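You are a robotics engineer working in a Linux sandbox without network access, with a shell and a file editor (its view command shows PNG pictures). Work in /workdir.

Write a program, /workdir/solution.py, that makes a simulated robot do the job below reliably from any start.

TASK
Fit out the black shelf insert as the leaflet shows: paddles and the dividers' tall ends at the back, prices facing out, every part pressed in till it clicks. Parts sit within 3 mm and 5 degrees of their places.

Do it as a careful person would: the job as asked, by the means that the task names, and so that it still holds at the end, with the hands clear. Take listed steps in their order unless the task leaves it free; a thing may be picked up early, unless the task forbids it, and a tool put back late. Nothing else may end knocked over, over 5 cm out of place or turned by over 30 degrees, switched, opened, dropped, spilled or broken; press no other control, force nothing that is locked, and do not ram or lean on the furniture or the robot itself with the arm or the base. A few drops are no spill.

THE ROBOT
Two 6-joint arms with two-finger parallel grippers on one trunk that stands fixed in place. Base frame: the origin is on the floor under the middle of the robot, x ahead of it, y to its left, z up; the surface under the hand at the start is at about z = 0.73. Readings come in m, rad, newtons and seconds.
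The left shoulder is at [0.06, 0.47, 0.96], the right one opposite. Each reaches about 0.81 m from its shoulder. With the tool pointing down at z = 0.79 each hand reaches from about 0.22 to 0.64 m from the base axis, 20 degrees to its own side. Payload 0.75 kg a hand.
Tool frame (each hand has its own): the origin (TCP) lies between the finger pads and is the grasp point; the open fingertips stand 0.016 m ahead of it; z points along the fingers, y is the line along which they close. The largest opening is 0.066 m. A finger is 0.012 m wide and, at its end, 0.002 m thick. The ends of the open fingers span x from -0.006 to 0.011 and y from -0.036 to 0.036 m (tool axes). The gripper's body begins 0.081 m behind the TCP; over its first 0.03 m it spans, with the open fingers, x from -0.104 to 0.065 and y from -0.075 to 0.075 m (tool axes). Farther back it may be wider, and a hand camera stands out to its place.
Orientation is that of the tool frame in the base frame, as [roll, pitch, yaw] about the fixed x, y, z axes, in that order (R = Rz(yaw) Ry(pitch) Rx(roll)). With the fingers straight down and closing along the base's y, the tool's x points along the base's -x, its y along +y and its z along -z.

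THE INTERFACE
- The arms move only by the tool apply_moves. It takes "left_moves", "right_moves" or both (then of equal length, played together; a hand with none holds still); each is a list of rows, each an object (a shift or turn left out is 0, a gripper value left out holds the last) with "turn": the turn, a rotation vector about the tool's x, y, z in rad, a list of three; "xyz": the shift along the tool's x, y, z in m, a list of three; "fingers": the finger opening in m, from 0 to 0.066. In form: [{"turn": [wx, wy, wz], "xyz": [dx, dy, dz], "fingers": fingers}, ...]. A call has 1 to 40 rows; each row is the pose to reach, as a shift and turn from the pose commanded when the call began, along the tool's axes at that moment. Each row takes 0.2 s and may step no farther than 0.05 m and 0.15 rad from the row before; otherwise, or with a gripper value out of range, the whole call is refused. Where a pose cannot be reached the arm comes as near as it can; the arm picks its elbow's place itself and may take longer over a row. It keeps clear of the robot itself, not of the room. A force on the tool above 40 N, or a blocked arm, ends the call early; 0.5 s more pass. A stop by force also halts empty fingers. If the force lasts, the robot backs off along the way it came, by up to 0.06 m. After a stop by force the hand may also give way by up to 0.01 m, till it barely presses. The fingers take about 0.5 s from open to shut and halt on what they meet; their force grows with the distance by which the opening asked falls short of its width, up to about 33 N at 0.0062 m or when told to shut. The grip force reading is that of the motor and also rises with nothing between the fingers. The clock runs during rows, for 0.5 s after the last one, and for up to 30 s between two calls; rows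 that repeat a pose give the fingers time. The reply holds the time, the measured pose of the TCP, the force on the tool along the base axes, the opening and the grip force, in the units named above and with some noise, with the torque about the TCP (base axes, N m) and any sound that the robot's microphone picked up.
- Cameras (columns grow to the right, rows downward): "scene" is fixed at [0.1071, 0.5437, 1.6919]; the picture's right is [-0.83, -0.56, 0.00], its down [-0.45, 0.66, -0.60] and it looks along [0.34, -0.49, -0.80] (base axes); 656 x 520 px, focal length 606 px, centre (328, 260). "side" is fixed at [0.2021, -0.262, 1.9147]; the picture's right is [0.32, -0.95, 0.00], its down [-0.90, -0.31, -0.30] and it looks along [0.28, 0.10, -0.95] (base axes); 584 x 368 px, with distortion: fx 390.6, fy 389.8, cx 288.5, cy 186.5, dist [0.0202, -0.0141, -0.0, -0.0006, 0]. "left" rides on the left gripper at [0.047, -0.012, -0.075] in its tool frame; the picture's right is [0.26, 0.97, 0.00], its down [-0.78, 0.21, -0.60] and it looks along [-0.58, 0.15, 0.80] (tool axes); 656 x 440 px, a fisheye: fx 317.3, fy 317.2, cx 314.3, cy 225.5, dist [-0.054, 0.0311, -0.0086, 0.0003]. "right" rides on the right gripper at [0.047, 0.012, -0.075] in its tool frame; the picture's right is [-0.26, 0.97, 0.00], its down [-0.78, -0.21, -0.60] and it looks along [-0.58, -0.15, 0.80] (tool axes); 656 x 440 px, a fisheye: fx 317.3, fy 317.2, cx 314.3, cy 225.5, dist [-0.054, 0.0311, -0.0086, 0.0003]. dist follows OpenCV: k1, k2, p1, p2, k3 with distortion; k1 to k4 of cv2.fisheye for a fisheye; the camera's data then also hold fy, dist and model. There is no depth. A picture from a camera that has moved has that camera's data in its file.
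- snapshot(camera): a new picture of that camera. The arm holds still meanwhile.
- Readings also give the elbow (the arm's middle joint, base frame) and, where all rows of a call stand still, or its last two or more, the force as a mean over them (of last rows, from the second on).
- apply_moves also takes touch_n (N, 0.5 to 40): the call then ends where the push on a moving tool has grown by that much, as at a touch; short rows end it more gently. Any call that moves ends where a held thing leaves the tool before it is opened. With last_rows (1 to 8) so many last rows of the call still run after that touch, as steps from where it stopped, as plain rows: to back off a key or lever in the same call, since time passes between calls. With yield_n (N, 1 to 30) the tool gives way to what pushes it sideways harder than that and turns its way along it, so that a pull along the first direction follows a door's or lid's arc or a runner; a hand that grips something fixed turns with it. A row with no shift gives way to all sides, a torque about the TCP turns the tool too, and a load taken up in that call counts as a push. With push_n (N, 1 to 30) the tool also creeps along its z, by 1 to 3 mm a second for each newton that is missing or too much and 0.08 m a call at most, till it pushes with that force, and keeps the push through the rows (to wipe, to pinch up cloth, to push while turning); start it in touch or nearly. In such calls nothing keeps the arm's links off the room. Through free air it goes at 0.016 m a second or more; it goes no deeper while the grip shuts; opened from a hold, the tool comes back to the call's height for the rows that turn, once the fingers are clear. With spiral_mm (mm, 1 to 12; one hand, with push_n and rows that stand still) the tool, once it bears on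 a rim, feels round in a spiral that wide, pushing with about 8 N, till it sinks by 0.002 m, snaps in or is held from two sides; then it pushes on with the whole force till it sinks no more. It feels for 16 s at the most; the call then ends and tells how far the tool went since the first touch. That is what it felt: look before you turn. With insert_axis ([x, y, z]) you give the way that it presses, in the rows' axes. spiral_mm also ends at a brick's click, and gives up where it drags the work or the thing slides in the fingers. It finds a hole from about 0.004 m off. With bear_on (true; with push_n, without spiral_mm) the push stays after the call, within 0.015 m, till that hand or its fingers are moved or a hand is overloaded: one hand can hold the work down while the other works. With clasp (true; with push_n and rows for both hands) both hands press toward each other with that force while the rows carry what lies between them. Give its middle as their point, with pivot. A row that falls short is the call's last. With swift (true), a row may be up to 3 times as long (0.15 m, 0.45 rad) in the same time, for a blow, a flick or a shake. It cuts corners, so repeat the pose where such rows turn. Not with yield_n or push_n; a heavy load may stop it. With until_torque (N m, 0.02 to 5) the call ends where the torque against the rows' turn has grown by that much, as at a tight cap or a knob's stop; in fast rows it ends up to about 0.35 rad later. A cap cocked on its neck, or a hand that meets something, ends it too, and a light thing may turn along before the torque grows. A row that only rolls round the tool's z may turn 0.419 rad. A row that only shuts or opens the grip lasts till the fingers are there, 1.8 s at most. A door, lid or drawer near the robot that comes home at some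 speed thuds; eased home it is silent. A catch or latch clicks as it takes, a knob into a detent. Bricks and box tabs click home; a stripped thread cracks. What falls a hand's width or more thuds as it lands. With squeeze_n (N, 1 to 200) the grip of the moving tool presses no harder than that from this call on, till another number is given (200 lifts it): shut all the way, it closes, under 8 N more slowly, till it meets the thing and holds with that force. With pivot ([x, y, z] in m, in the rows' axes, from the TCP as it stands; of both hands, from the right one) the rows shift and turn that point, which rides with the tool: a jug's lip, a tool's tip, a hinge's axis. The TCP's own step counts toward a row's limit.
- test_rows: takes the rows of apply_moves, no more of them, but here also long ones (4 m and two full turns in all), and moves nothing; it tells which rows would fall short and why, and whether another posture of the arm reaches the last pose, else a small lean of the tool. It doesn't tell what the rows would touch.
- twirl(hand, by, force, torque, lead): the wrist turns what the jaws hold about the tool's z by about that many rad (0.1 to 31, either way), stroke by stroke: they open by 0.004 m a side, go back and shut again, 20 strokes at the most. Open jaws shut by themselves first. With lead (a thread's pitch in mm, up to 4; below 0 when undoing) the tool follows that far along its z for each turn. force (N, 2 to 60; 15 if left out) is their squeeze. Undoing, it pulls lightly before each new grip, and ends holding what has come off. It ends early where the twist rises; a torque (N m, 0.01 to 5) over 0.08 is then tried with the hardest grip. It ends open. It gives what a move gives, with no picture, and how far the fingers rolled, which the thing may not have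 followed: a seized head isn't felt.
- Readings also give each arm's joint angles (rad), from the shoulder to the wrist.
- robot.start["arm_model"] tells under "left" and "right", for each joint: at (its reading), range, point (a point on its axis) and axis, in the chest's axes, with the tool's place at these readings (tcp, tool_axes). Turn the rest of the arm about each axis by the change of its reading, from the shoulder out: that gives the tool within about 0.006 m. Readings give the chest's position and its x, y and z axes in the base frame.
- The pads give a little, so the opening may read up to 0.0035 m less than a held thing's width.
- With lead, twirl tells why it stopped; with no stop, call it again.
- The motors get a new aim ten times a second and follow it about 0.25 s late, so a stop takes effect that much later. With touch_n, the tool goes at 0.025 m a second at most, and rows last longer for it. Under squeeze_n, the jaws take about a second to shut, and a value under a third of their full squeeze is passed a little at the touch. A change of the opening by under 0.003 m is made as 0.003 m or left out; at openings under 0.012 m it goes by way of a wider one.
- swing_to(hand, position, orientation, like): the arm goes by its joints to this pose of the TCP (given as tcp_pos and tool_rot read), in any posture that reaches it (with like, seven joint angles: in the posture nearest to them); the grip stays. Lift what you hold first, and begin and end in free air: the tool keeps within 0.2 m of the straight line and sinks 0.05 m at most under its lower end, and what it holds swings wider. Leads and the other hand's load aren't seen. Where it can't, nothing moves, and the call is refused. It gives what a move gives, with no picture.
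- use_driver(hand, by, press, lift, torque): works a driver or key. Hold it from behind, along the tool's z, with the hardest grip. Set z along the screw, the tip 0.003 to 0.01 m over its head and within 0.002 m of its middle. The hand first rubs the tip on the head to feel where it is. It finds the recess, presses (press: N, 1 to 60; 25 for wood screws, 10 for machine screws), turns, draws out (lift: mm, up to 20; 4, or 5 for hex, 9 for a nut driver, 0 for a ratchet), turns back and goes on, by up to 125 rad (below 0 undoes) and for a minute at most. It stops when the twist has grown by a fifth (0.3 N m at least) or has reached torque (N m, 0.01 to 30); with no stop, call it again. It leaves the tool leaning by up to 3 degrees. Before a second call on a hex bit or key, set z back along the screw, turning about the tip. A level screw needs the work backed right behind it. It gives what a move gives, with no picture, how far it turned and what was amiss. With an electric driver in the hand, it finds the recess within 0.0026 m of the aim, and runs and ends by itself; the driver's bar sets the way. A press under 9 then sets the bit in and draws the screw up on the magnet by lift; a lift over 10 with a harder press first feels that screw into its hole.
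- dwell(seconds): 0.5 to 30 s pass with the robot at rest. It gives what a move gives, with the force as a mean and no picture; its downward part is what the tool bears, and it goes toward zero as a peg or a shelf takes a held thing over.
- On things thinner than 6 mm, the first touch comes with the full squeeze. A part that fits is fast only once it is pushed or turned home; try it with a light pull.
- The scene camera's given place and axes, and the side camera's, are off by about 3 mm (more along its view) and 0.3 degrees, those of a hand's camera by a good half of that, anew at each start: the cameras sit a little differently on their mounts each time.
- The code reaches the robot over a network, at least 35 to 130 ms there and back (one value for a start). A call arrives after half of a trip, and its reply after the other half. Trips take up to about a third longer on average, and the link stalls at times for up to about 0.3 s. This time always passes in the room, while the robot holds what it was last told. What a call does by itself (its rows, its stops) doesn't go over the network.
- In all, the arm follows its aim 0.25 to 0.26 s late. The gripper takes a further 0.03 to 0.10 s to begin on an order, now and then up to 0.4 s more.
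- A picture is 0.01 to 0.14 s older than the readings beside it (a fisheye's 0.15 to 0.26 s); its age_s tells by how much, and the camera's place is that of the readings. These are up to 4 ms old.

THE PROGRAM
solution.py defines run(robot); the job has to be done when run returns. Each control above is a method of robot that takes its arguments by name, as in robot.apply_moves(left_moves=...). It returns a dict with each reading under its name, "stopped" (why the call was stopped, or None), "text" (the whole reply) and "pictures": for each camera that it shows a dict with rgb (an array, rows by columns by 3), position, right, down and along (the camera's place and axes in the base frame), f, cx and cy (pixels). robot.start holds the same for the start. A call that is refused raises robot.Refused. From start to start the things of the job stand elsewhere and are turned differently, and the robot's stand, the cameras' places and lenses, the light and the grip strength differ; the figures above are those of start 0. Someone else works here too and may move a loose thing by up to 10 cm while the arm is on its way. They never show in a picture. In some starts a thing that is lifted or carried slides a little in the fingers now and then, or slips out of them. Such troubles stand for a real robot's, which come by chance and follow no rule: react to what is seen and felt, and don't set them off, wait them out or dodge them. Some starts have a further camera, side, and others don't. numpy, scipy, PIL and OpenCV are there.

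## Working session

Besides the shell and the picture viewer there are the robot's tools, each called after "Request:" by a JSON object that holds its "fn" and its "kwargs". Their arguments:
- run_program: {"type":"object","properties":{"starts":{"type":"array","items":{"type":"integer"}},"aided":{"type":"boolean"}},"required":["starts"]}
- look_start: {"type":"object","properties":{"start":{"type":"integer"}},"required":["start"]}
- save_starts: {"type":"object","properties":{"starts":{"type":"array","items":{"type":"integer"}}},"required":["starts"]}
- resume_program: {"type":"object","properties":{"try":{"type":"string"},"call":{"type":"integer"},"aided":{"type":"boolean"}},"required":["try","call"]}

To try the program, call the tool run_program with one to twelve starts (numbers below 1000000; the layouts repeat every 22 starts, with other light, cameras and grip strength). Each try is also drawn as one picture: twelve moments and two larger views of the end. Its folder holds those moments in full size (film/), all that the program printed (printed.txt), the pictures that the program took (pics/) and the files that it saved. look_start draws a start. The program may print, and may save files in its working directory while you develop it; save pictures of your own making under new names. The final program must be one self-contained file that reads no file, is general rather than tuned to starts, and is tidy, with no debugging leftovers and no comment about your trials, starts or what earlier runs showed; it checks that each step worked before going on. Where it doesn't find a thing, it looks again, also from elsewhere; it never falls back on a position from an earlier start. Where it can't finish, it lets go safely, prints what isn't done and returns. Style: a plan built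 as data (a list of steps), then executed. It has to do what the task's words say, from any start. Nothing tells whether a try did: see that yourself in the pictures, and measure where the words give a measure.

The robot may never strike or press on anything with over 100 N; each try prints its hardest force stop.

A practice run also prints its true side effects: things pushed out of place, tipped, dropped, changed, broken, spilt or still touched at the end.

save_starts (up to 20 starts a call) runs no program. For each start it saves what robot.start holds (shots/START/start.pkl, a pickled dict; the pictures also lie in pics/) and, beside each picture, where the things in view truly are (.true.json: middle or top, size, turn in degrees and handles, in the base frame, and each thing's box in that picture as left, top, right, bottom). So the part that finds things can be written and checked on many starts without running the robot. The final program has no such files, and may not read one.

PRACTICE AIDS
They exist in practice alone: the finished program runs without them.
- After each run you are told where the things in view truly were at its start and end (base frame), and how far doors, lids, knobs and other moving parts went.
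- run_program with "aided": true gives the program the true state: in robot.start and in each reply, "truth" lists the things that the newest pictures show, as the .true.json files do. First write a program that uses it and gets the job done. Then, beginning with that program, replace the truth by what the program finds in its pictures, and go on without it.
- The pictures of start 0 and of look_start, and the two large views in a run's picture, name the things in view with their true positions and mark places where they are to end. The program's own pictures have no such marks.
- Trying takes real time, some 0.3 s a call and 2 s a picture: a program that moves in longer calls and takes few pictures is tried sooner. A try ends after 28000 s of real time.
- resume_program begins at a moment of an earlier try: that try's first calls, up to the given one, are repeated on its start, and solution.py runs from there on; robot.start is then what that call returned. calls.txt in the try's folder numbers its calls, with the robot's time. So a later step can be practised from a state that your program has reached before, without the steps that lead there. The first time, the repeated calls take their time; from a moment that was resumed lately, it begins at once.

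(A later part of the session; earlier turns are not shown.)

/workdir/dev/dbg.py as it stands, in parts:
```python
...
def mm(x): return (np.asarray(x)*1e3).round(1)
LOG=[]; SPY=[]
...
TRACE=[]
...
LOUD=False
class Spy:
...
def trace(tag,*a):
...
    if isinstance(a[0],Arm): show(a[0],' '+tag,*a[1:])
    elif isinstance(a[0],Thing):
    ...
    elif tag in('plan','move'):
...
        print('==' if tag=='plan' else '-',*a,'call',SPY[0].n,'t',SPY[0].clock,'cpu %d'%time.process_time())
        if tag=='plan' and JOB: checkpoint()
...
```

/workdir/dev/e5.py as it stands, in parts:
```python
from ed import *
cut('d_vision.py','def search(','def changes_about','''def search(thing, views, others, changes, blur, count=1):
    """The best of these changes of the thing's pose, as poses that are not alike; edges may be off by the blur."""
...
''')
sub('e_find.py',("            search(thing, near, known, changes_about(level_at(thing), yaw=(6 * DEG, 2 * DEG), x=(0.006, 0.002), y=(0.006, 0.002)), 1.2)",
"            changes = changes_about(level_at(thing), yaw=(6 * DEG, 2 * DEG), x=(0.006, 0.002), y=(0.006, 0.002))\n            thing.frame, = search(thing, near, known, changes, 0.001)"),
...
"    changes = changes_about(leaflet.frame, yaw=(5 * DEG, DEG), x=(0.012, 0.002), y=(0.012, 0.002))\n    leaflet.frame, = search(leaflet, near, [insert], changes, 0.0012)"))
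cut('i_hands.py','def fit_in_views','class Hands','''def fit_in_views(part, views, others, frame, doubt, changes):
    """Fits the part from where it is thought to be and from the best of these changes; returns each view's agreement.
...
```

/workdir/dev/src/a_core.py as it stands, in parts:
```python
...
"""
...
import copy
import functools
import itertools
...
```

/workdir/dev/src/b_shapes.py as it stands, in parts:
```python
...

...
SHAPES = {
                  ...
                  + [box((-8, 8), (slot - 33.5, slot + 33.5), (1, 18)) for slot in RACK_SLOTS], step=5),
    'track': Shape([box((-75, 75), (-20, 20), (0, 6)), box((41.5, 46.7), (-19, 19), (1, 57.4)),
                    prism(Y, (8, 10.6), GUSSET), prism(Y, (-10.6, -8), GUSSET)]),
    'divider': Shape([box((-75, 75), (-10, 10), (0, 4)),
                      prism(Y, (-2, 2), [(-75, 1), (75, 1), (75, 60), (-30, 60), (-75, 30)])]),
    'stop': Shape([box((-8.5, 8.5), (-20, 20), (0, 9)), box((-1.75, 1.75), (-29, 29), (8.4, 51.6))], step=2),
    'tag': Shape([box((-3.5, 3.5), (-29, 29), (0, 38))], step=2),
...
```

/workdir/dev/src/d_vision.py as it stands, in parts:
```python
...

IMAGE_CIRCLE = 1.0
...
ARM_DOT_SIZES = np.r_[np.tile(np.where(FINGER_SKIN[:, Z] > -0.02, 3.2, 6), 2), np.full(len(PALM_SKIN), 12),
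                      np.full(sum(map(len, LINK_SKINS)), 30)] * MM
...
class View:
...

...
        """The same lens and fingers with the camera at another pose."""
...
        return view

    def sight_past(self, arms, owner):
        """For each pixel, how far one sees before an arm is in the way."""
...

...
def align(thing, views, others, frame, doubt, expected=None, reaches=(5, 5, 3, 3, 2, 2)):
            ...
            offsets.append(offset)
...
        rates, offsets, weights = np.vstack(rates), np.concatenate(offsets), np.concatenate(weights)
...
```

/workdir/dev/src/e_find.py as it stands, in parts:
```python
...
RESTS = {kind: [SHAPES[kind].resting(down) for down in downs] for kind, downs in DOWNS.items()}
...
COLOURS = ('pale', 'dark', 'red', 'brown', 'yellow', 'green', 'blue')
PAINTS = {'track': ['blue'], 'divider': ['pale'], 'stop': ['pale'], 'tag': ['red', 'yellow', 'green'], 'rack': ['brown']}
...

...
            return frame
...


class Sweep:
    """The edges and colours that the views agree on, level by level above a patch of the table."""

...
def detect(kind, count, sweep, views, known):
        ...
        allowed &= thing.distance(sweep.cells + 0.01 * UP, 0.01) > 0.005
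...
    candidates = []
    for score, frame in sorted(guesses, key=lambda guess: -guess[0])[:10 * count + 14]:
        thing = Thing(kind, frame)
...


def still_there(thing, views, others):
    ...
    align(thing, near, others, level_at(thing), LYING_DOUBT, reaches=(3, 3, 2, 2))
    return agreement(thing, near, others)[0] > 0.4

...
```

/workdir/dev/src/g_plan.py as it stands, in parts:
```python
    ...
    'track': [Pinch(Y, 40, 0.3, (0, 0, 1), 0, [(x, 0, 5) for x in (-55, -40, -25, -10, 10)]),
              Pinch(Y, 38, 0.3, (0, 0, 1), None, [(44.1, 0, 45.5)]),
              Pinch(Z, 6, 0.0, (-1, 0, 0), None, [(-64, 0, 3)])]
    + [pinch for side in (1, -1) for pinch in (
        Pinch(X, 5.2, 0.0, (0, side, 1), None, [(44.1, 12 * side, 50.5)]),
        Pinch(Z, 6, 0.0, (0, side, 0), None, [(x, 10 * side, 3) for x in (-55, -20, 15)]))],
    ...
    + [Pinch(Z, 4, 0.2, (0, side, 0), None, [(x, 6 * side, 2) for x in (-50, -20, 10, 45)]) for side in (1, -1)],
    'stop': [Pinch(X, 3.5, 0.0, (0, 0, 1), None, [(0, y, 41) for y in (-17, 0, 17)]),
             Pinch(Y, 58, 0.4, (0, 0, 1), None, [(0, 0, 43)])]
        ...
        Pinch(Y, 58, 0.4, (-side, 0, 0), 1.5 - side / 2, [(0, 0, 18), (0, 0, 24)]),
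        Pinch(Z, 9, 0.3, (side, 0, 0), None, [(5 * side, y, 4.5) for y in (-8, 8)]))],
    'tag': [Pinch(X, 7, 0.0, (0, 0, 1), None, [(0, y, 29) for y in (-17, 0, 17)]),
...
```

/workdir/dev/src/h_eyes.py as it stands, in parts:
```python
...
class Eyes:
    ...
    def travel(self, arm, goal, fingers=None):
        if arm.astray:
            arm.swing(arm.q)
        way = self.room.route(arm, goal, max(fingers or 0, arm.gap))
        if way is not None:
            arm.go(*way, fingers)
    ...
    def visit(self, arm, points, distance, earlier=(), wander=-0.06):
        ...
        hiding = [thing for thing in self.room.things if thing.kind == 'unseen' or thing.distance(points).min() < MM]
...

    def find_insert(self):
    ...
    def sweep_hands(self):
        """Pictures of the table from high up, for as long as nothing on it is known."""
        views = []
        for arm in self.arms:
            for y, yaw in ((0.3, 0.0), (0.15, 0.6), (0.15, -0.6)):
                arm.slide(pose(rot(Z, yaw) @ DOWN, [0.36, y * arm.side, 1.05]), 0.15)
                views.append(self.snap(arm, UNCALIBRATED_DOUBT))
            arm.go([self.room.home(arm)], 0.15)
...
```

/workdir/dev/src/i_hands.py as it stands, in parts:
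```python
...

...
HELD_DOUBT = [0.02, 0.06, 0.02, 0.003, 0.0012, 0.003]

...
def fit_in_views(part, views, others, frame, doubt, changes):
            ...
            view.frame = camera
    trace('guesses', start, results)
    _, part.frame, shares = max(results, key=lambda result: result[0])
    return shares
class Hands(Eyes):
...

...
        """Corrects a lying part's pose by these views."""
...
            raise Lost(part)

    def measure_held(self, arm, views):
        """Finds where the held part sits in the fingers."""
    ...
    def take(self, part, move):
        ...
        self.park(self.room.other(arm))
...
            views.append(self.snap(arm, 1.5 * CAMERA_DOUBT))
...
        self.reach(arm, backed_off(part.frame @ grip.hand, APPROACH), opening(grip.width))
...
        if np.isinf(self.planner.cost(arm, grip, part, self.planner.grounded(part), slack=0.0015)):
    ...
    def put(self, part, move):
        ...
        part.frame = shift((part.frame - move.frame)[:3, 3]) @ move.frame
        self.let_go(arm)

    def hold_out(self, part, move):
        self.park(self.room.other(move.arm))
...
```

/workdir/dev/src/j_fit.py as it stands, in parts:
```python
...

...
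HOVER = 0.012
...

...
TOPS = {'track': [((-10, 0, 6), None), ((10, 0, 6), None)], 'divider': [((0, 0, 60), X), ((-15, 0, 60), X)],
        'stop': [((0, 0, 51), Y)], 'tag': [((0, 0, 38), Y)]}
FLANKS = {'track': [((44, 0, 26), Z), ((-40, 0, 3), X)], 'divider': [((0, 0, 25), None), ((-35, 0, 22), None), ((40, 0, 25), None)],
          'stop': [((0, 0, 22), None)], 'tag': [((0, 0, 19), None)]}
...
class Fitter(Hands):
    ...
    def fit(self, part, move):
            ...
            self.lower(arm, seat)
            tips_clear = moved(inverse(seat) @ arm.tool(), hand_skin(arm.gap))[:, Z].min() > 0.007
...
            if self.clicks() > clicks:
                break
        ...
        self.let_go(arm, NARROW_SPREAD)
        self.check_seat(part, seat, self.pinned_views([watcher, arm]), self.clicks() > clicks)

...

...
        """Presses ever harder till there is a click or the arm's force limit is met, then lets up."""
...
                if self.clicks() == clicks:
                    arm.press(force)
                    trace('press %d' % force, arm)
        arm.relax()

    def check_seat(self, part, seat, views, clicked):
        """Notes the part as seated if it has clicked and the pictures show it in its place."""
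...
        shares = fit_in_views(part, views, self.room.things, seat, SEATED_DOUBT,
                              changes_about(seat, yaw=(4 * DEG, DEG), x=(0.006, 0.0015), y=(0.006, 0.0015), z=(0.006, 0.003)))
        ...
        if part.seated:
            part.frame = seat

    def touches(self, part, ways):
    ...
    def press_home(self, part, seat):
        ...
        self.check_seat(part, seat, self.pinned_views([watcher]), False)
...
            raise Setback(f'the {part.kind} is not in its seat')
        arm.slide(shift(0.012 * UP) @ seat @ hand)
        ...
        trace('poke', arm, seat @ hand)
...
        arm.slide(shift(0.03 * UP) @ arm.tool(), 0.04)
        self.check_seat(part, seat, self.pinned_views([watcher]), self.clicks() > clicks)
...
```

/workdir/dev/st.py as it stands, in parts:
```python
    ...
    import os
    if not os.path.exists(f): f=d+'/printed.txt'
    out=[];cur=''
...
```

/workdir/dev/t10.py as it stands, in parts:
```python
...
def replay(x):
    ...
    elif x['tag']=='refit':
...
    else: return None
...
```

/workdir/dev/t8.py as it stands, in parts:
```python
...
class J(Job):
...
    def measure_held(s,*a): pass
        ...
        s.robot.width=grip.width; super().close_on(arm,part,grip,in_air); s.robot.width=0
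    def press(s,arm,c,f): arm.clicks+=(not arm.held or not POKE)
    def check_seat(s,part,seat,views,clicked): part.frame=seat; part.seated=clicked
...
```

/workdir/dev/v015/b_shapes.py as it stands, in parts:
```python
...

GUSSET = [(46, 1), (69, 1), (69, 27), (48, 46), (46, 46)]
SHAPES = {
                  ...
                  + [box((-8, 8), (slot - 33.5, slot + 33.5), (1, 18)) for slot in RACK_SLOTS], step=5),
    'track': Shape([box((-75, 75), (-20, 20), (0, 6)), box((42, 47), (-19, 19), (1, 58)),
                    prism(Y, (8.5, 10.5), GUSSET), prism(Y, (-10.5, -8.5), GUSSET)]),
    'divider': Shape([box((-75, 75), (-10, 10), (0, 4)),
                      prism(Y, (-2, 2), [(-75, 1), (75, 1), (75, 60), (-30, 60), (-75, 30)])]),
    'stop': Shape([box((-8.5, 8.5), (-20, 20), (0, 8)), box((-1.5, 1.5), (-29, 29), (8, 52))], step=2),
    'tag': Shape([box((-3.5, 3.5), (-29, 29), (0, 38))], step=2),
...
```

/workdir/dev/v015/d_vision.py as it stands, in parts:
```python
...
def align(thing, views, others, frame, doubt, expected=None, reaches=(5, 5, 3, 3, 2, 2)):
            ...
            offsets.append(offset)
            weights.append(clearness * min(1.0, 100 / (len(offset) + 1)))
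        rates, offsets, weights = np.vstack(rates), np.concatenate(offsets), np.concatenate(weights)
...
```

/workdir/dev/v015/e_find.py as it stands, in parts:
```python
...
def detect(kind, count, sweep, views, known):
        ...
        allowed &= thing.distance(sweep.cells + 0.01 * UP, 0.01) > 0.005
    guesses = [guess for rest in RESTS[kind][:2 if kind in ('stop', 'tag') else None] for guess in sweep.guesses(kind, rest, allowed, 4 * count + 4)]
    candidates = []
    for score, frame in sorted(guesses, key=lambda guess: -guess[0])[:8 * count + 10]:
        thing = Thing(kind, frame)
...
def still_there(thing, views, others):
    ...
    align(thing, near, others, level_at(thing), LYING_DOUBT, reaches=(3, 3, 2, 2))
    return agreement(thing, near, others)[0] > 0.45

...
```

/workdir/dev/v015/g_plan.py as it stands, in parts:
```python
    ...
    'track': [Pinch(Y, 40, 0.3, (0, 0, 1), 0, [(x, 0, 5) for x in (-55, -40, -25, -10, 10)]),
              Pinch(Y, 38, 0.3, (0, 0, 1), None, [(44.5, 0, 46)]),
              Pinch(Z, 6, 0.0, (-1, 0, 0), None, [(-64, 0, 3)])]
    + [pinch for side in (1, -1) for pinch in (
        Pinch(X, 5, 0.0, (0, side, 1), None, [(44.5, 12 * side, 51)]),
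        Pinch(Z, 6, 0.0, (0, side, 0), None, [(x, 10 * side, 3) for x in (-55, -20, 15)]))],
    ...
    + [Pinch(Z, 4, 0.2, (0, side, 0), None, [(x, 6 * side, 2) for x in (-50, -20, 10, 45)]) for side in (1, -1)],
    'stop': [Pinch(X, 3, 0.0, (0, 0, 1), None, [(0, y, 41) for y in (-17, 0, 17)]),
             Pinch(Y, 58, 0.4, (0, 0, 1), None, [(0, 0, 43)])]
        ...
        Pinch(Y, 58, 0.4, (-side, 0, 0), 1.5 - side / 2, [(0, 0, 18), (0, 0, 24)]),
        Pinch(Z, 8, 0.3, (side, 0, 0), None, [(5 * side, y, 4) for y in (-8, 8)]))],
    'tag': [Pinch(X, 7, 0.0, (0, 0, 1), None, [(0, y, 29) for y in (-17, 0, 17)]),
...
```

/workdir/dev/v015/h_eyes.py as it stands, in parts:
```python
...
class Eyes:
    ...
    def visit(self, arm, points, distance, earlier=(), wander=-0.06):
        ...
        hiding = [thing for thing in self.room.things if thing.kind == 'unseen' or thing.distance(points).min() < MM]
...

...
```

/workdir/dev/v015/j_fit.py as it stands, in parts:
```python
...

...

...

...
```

```bash
cd /workdir/dev; export OMP_NUM_THREADS=1
cat > e6.py <<'E'
from ed import *
sub('b_shapes.py',("GUSSET = [(46, 1), (69, 1), (69, 27), (48, 46), (46, 46)]","GUSSET = [(46, 1), (68.4, 1), (68.4, 26), (48, 45), (46, 45)]"),
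 ("box((42, 47), (-19, 19), (1, 58))","box((41.5, 46.7), (-19, 19), (1, 57.4))"),
 ("prism(Y, (8.5, 10.5), GUSSET), prism(Y, (-10.5, -8.5), GUSSET)","prism(Y, (8, 10.6), GUSSET), prism(Y, (-10.6, -8), GUSSET)"),
 ("box((-8.5, 8.5), (-20, 20), (0, 8)), box((-1.5, 1.5), (-29, 29), (8, 52))","box((-8.5, 8.5), (-20, 20), (0, 9)), box((-1.75, 1.75), (-29, 29), (8.4, 51.6))"))
sub('g_plan.py',("(44.5, 0, 46)","(44.1, 0, 45.5)"),("Pinch(X, 5, 0.0, (0, side, 1), None, [(44.5, 12 * side, 51)])","Pinch(X, 5.2, 0.0, (0, side, 1), None, [(44.1, 12 * side, 50.5)])"),
 ("Pinch(X, 3, 0.0","Pinch(X, 3.5, 0.0"),("Pinch(Z, 8, 0.3, (side, 0, 0), None, [(5 * side, y, 4) for","Pinch(Z, 9, 0.3, (side, 0, 0), None, [(5 * side, y, 4.5) for"))
sub('d_vision.py',("weights.append(clearness * min(1.0, 100 / (len(offset) + 1)))","weights.append(clearness * EDGE_WEIGHT)"),
 ("IMAGE_CIRCLE = 1.0\n","IMAGE_CIRCLE = 1.0\nEDGE_WEIGHT = 0.25  # per square pixel; the points along one edge err together\n"),
 ("    def sight_past(","""    def placed(self, frame):
        \"\"\"The same lens and fingers with the camera at another pose.\"\"\"
        view = copy.copy(self)
        view.frame = frame
        return view

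    def sight_past("""))
sub('a_core.py',("import functools","import copy\nimport functools"))
sub('e_find.py',("COLOURS = (","""PROPPED = {kind: [pose(rot(axis, turn * DEG), half * UP) @ shift(-SHAPES[kind].middle) for turn in (-90, 90)]
           for kind, axis, half in (('divider', X, 0.01), ('stop', Y, 0.0085))}  # with the plate's edge on something low
COLOURS = ("""),
 ("    guesses = [guess for rest in RESTS[kind][:2 if kind in ('stop', 'tag') else None] for guess in sweep.guesses(kind, rest, allowed, 4 * count + 4)]",
  "    rests = RESTS[kind] + PROPPED.get(kind, [])\n    rests = rests[:2] + rests[3:4] if kind in ('stop', 'tag') else rests\n    guesses = [guess for rest in rests for guess in sweep.guesses(kind, rest, allowed, 4 * count + 4)]"),
 ("[:8 * count + 10]","[:10 * count + 14]"),
 ("class Sweep:",'''def settled(part, table):
    """The part's frame, laid exactly on the table if it very nearly rests there."""
    for rest in RESTS[part.kind]:
        turn = part.frame[:3, :3] @ rest[:3, :3].T
        frame = pose(rot(Z, np.arctan2(turn[Y, X], turn[X, X])), np.r_[part.middle[:2], table]) @ rest
        if turn[Z, Z] > np.cos(3 * DEG) and abs(moved(frame, part.shape.middle)[Z] - part.middle[Z]) < 0.004:
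            return frame
    return part.frame


class Sweep:'''),
 ("return agreement(thing, near, others)[0] > 0.45","return agreement(thing, near, others)[0] > 0.4"))
sub('h_eyes.py',("""        way = self.room.route(arm, goal, max(fingers or 0, arm.gap))
""","""        if arm.astray:
            arm.swing(arm.q)
        way = self.room.route(arm, goal, max(fingers or 0, arm.gap))
"""),
("""        places = self.room.vantages(arm, points, distance, self.lenses[arm], earlier, hiding, wander)
        return any(self.travel(arm, q, OPEN) for q in places[:4])
""","""        return any(self.travel(arm, q, OPEN) for factor in (1, 1.3, 1.8)
                   for q in self.room.vantages(arm, points, factor * distance, self.lenses[arm], earlier, hiding, wander)[:3])
"""))
cut('i_hands.py','    def refit(','    def measure_held','''    def refit(self, part, views, expected):
        """Corrects a lying part's pose by these views."""
        part.frame = expected
        frame = level_at(part)
        shares = fit_in_views(part, views, self.room.things, frame, RESTING_DOUBT,
                              changes_about(frame, yaw=(9 * DEG, DEG), x=(0.012, 0.0012), y=(0.012, 0.0012)))
        trace('refit', part, views, expected, self.room.things, shares)
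        if (shares < 0.33).any():
            part.frame = expected
            raise Lost(part)

''')
sub('i_hands.py',("HELD_DOUBT =","RESTING_DOUBT = [0.02, 0.02, 0.1, 0.006, 0.006, 0.0013]\nHELD_DOUBT ="),
("""        views = []
        if self.visit(arm, outline(part), 0.16):
            views.append(self.snap(arm, 1.5 * CAMERA_DOUBT))
            self.refit(part, views)
""","""        expected, views = settled(part, self.room.table), []
        last_view = self.lenses[arm].placed(backed_off(part.frame @ grip.hand, APPROACH) @ arm.camera)
        if self.visit(arm, outline(part), 0.16, [last_view]):
            views.append(self.snap(arm, 1.5 * CAMERA_DOUBT))
            self.refit(part, views, expected)
"""),("self.refit(part, views + [self.snap(arm)])","self.refit(part, views + [self.snap(arm)], expected)"),
("        self.let_go(arm)\n        self.refit(part, [self.snap(arm)])\n","        self.let_go(arm)\n"),
("    trace('guesses', start, results)\n","    trace('guesses', start, results)\n"))
sub('j_fit.py',("PRESS_FORCES = (14, 22, 30)","PRESS_FORCES = (14, 22, 29, 35)"),
("""            tips_clear = moved(inverse(seat) @ arm.tool(), hand_skin(arm.gap))[:, Z].min() > 0.007
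            if seat_miss(part, seat)[1] < 0.0045 and tips_clear:
                self.press(arm, clicks)
""","""            tips_clear = moved(inverse(seat) @ arm.tool(), hand_skin(arm.gap))[:, Z].min() > 0.007
            central = length(moved(inverse(arm.held.place), PAD)[:2]) < 0.032
            if seat_miss(part, seat)[1] < 0.0045 and tips_clear and central:
                self.press(arm, clicks, PRESS_FORCES[:2])
"""),
("""    def press(self, arm, clicks):
        \"\"\"Presses ever harder till there is a click, then lets up.\"\"\"
        for force in PRESS_FORCES:
            if self.clicks() == clicks:
                arm.press(force)
                trace('press %d' % force, arm)
        arm.relax()
""","""    def press(self, arm, clicks, forces):
        \"\"\"Presses ever harder till there is a click or the arm's force limit is met, then lets up.\"\"\"
        with contextlib.suppress(Setback):
            for force in forces:
                if self.clicks() == clicks:
                    arm.press(force)
                    trace('press %d' % force, arm)
        arm.relax()
"""),("self.press(arm, clicks)\n        arm.slide(shift(0.03","self.press(arm, clicks, PRESS_FORCES)\n        arm.slide(shift(0.03"),
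("        part.frame = seat\n        self.check_seat(part, seat, self.pinned_views([watcher, arm]), self.clicks() > clicks)","        self.check_seat(part, seat, self.pinned_views([watcher, arm]), self.clicks() > clicks)"),
("        before = part.frame\n        shares = fit_in_views(part, views, self.room.things, seat,","        before = part.frame = shift((not clicked) * PROUD * UP) @ seat\n        shares = fit_in_views(part, views, self.room.things, seat,"),
("HOVER = 0.012\nSEATED_DOUBT = [0.03, 0.03, 0.03, 0.002, 0.002, 0.003]","HOVER = 0.012\nPROUD = 0.0018  # how high a part stands in its seat until it clicks\nSEATED_DOUBT = [0.02, 0.02, 0.02, 0.0015, 0.0015, 0.0015]"),
("        if seat_miss(part, seat)[0] > 0.003:\n","        if seat_miss(part, seat)[0] > 0.0035:\n"),
("((44.5, 0, 26), Z)","((44, 0, 26), Z)"),("((0, 0, 52), Y)","((0, 0, 51), Y)"))
sub('a_core.py',("import copy\n","import contextlib\nimport copy\n"))
E
python3 e6.py; python3 - <<'E'
s=open('/workdir/dev/dbg.py').read()
s=s.replace("LOG=[]; SPY=[]","""LOG=[]; SPY=[]
import builtins
TRACE=[]
def print(*a,**k):
    if not TRACE: TRACE.append(open('trace.txt','w'))
    builtins.print(*a,**k,file=TRACE[0],flush=True)
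    if LOUD or str(a[0]).startswith(('LEFT','Not done')): builtins.print(*a,**k)
LOUD=False""").replace("    if isinstance(a[0],Arm)","    if tag=='guesses': return\n    if isinstance(a[0],Arm)")
s=s.replace("print('==' if tag=='plan' else '-',*a,'call'","if tag=='plan': a=[a[0].kind,a[0].y,'%.1f'%a[1],''.join({'take':n[0].upper()+str(w),'put':'_','hold_out':'^','take_over':n[0].upper()+str(w),'fit':'.'}[m] for m,n,w in a[2]) or 'DRAG']\n        print('==' if tag=='plan' else '-',*a,'call'")
open('/workdir/dev/dbg.py','w').write(s)
s=open('/workdir/dev/st.py').read().replace('''== Step\\(kind='(\\w+)\'''','''== (\\w+)''');open('/workdir/dev/st.py','w').write(s)
s=open('/workdir/dev/sb.sh').read().replace('printed.txt','trace.txt');open('/workdir/dev/sb.sh','w').write(s)
s=open('/workdir/dev/t10.py').read().replace("f=level_at(t); sh=fit_in_views(t,vs,oth,f,LYING_DOUBT,changes_about(f,yaw=(6*DEG,DEG),x=(0.008,0.001),y=(0.008,0.001)))","t.frame=settled(t,oth[0].frame[2,3]-.022); f=level_at(t); sh=fit_in_views(t,vs,oth,f,RESTING_DOUBT,changes_about(f,yaw=(9*DEG,DEG),x=(0.012,0.0012),y=(0.012,0.0012)))");open('/workdir/dev/t10.py','w').write(s)
s=open('/workdir/dev/t8.py').read().replace("def refit(s,p,v): p.frame=s.planner.grounded(p)","def refit(s,p,v,e): p.frame=e").replace("def press(s,arm,c)","def press(s,arm,c,f)");open('/workdir/dev/t8.py','w').write(s)
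E
python3 mk.py dbg.py x5.py; (python3 t10.py 015_start1 015_start5 > o1.txt &  python3 t10.py 015_start11 015_start16 > o2.txt; wait); cat o1.txt o2.txt | grep -v "held .* 1 new-old\|refit .* 1 new-old"
```

```text
2080 lines
rt1 27 held track 2 new-old 0.9 new-before 6.3 old-before 6.4 [0.85 0.79] 0.78@6 0.78@6 0.78@6 0.77@6
rt1 76 refit stop 2 new-old 5.4 new-before 4.6 old-before 2.6 [0.55 0.63] 0.54@3 0.58@5 0.58@5 0.57@5
rt1 84 refit stop 2 new-old 3.2 new-before 3.3 old-before 3.7 [0.65 0.74] 0.66@3 0.68@3 0.64@3 0.68@3
rt1 98 refit stop 2 new-old 2.9 new-before 3.1 old-before 1.0 [0.71 0.7 ] 0.66@3 0.66@3 0.68@3 0.69@3
rt1 101 held stop 2 new-old 3.3 new-before 3.2 old-before 0.4 [0.71 0.8 ] 0.73@1 0.74@3 0.57@8 0.53@9
rt1 104 refit stop 2 new-old 3.8 new-before 2.3 old-before 5.2 [0.55 0.67] 0.58@2 0.58@2 0.50@3 0.50@3
32.533246755599976
rt5 43 held track 2 new-old 3.8 new-before 3.6 old-before 0.6 [ nan 0.84] 0.79@1 0.79@1 0.79@1 0.81@4
rt5 45 held track 2 new-old 2.5 new-before 5.0 old-before 7.3 [ nan 0.82] 0.79@5 0.78@5 0.78@5 0.78@5
rt5 56 held track 2 new-old 1.1 new-before 6.8 old-before 7.1 [ nan 0.83] 0.78@7 0.76@5 0.78@7 0.78@7
rt5 58 held track 2 new-old 1.4 new-before 6.0 old-before 4.8 [ nan 0.81] 0.73@3 0.76@6 0.75@6 0.76@6
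rt5 80 held divider 2 new-old 9.9 new-before 10.9 old-before 1.6 [0.71 0.8 ] 0.58@2 0.57@6 0.71@11 0.58@5
rt5 81 held divider 2 new-old 7.6 new-before 7.9 old-before 1.5 [0.76 0.79] 0.51@1 0.75@8 0.46@13 0.47@11
rt5 82 held divider 2 new-old 0.2 new-before 6.6 old-before 6.5 [0.83 0.84] 0.60@4 0.81@7 0.81@7 0.81@7
rt5 99 refit divider 2 new-old 11.9 new-before 7.6 old-before 4.6 [0.39 0.81] 0.52@7 0.55@8 0.52@11 0.54@7
rt5 110 held divider 2 new-old 2.9 new-before 2.3 old-before 0.8 [0.81 0.83] 0.80@1 0.81@2 0.81@2 0.68@6
rt5 123 refit stop 2 new-old 4.4 new-before 4.8 old-before 3.6 [0.56 0.76] 0.62@4 0.64@5 0.62@5 0.63@5
rt5 128 refit stop 2 new-old 2.6 new-before 4.5 old-before 3.7 [0.72 0.8 ] 0.65@5 0.68@4 0.62@5 0.74@5
rt5 137 refit stop 2 new-old 2.6 new-before 2.6 old-before 0.8 [0.59 0.04] 0.37@3 0.36@3 0.36@2 0.28@5
rt5 149 refit stop 2 new-old 3.9 new-before 3.0 old-before 1.4 [0.62 0.61] 0.61@3 0.61@3 0.59@3 0.61@3
38.10927391052246
t11 93 refit stop 2 new-old 4.4 new-before 4.0 old-before 0.8 [0.7  0.68] 0.68@4 0.68@4 0.68@4 0.60@4
t11 100 held stop 2 new-old 3.2 new-before 3.8 old-before 1.3 [0.74 0.68] 0.65@1 0.70@4 0.54@7 0.62@7
t11 101 held stop 2 new-old 5.0 new-before 3.4 old-before 2.5 [0.74 0.75] 0.66@1 0.73@3 0.64@6 0.56@8
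t11 102 held stop 2 new-old 4.5 new-before 3.6 old-before 1.2 [0.75 0.49] 0.62@1 0.60@5 0.64@4 0.46@12
t11 107 refit stop 2 new-old 3.5 new-before 3.1 old-before 1.5 [0.66 0.68] 0.66@3 0.66@3 0.62@3 0.66@3
t11 121 refit stop 2 new-old 3.9 new-before 2.4 old-before 5.6 [0.73 0.61] 0.66@2 0.66@2 0.50@4 0.58@3
35.90195655822754
t16 8 refit track 2 new-old 2.9 new-before 2.3 old-before 1.6 [0.77 0.87] 0.82@2 0.82@2 0.59@6 0.82@2
t16 58 held divider 2 new-old 3.7 new-before 5.5 old-before 3.3 [0.8  0.81] 0.73@3 0.63@5 0.73@3 0.78@6
t16 94 refit stop 2 new-old 4.1 new-before 3.2 old-before 2.8 [0.74 0.7 ] 0.71@3 0.71@3 0.68@3 0.71@3
t16 100 refit stop 2 new-old 3.5 new-before 4.0 old-before 1.4 [0.66 0.71] 0.63@4 0.64@4 0.67@4 0.63@4
t16 109 refit stop 2 new-old 3.0 new-before 2.0 old-before 1.8 [0.71 0.74] 0.70@2 0.70@2 0.71@2 0.69@2
t16 118 refit stop 2 new-old 3.2 new-before 3.1 old-before 1.2 [0.8  0.79] 0.78@3 0.78@3 0.59@4 0.78@3
t16 126 held stop 2 new-old 7.7 new-before 8.1 old-before 4.2 [0.62 0.79] 0.60@0 0.60@0 0.65@8 0.64@4
t16 129 refit tag 2 new-old 8.4 new-before 7.4 old-before 1.8 [0.67 0.77] 0.67@1 0.70@7 0.66@2 0.51@12
30.11856770515442
```

```bash
cd /workdir; wc -l dev/src/*.py; ls dev; ls
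```

```text
   159 dev/src/a_core.py
   175 dev/src/b_shapes.py
   167 dev/src/c_arm.py
   239 dev/src/d_vision.py
   226 dev/src/e_find.py
   138 dev/src/f_room.py
   228 dev/src/g_plan.py
   234 dev/src/h_eyes.py
   135 dev/src/i_hands.py
   181 dev/src/j_fit.py
   117 dev/src/k_job.py
  1999 total
an1.pkl
an1.py
an2.py
an3.py
ba.py
base.py
cal1.pkl
cal2.pkl
cal3.pkl
dbg.py
divider.pkl
e1.py
e2.py
e3.py
e4.py
e5.py
e6.py
ed.py
fake.py
g1.py
g2.py
gen.py
gen2.py
geo0.pkl
geom.py
grip.pkl
ins.pkl
ins2.pkl
ins3.pkl
lib.py
m_ins.py
m_ins2.py
m_ins3.py
m_parts.py
mk.py
mkstate.py
o1.txt
o2.txt
p.out
sb.sh
src
st.py
state.py
stop.pkl
t1.py
t10.py
t11.py
t12.py
t2.py
t3.py
t4.py
t5.py
t6.py
t7.py
t8.py
t9.py
tab.py
tag.pkl
things1.pkl
things16.pkl
track.pkl
u.py
v.py
v015
v2.py
views.py
x1.py
x2.py
x3.py
x4.py
x5.py
x6.py
y1.py
y2.py
y3.py
dev
pics
runs
shots
solution.py
start0
view
```

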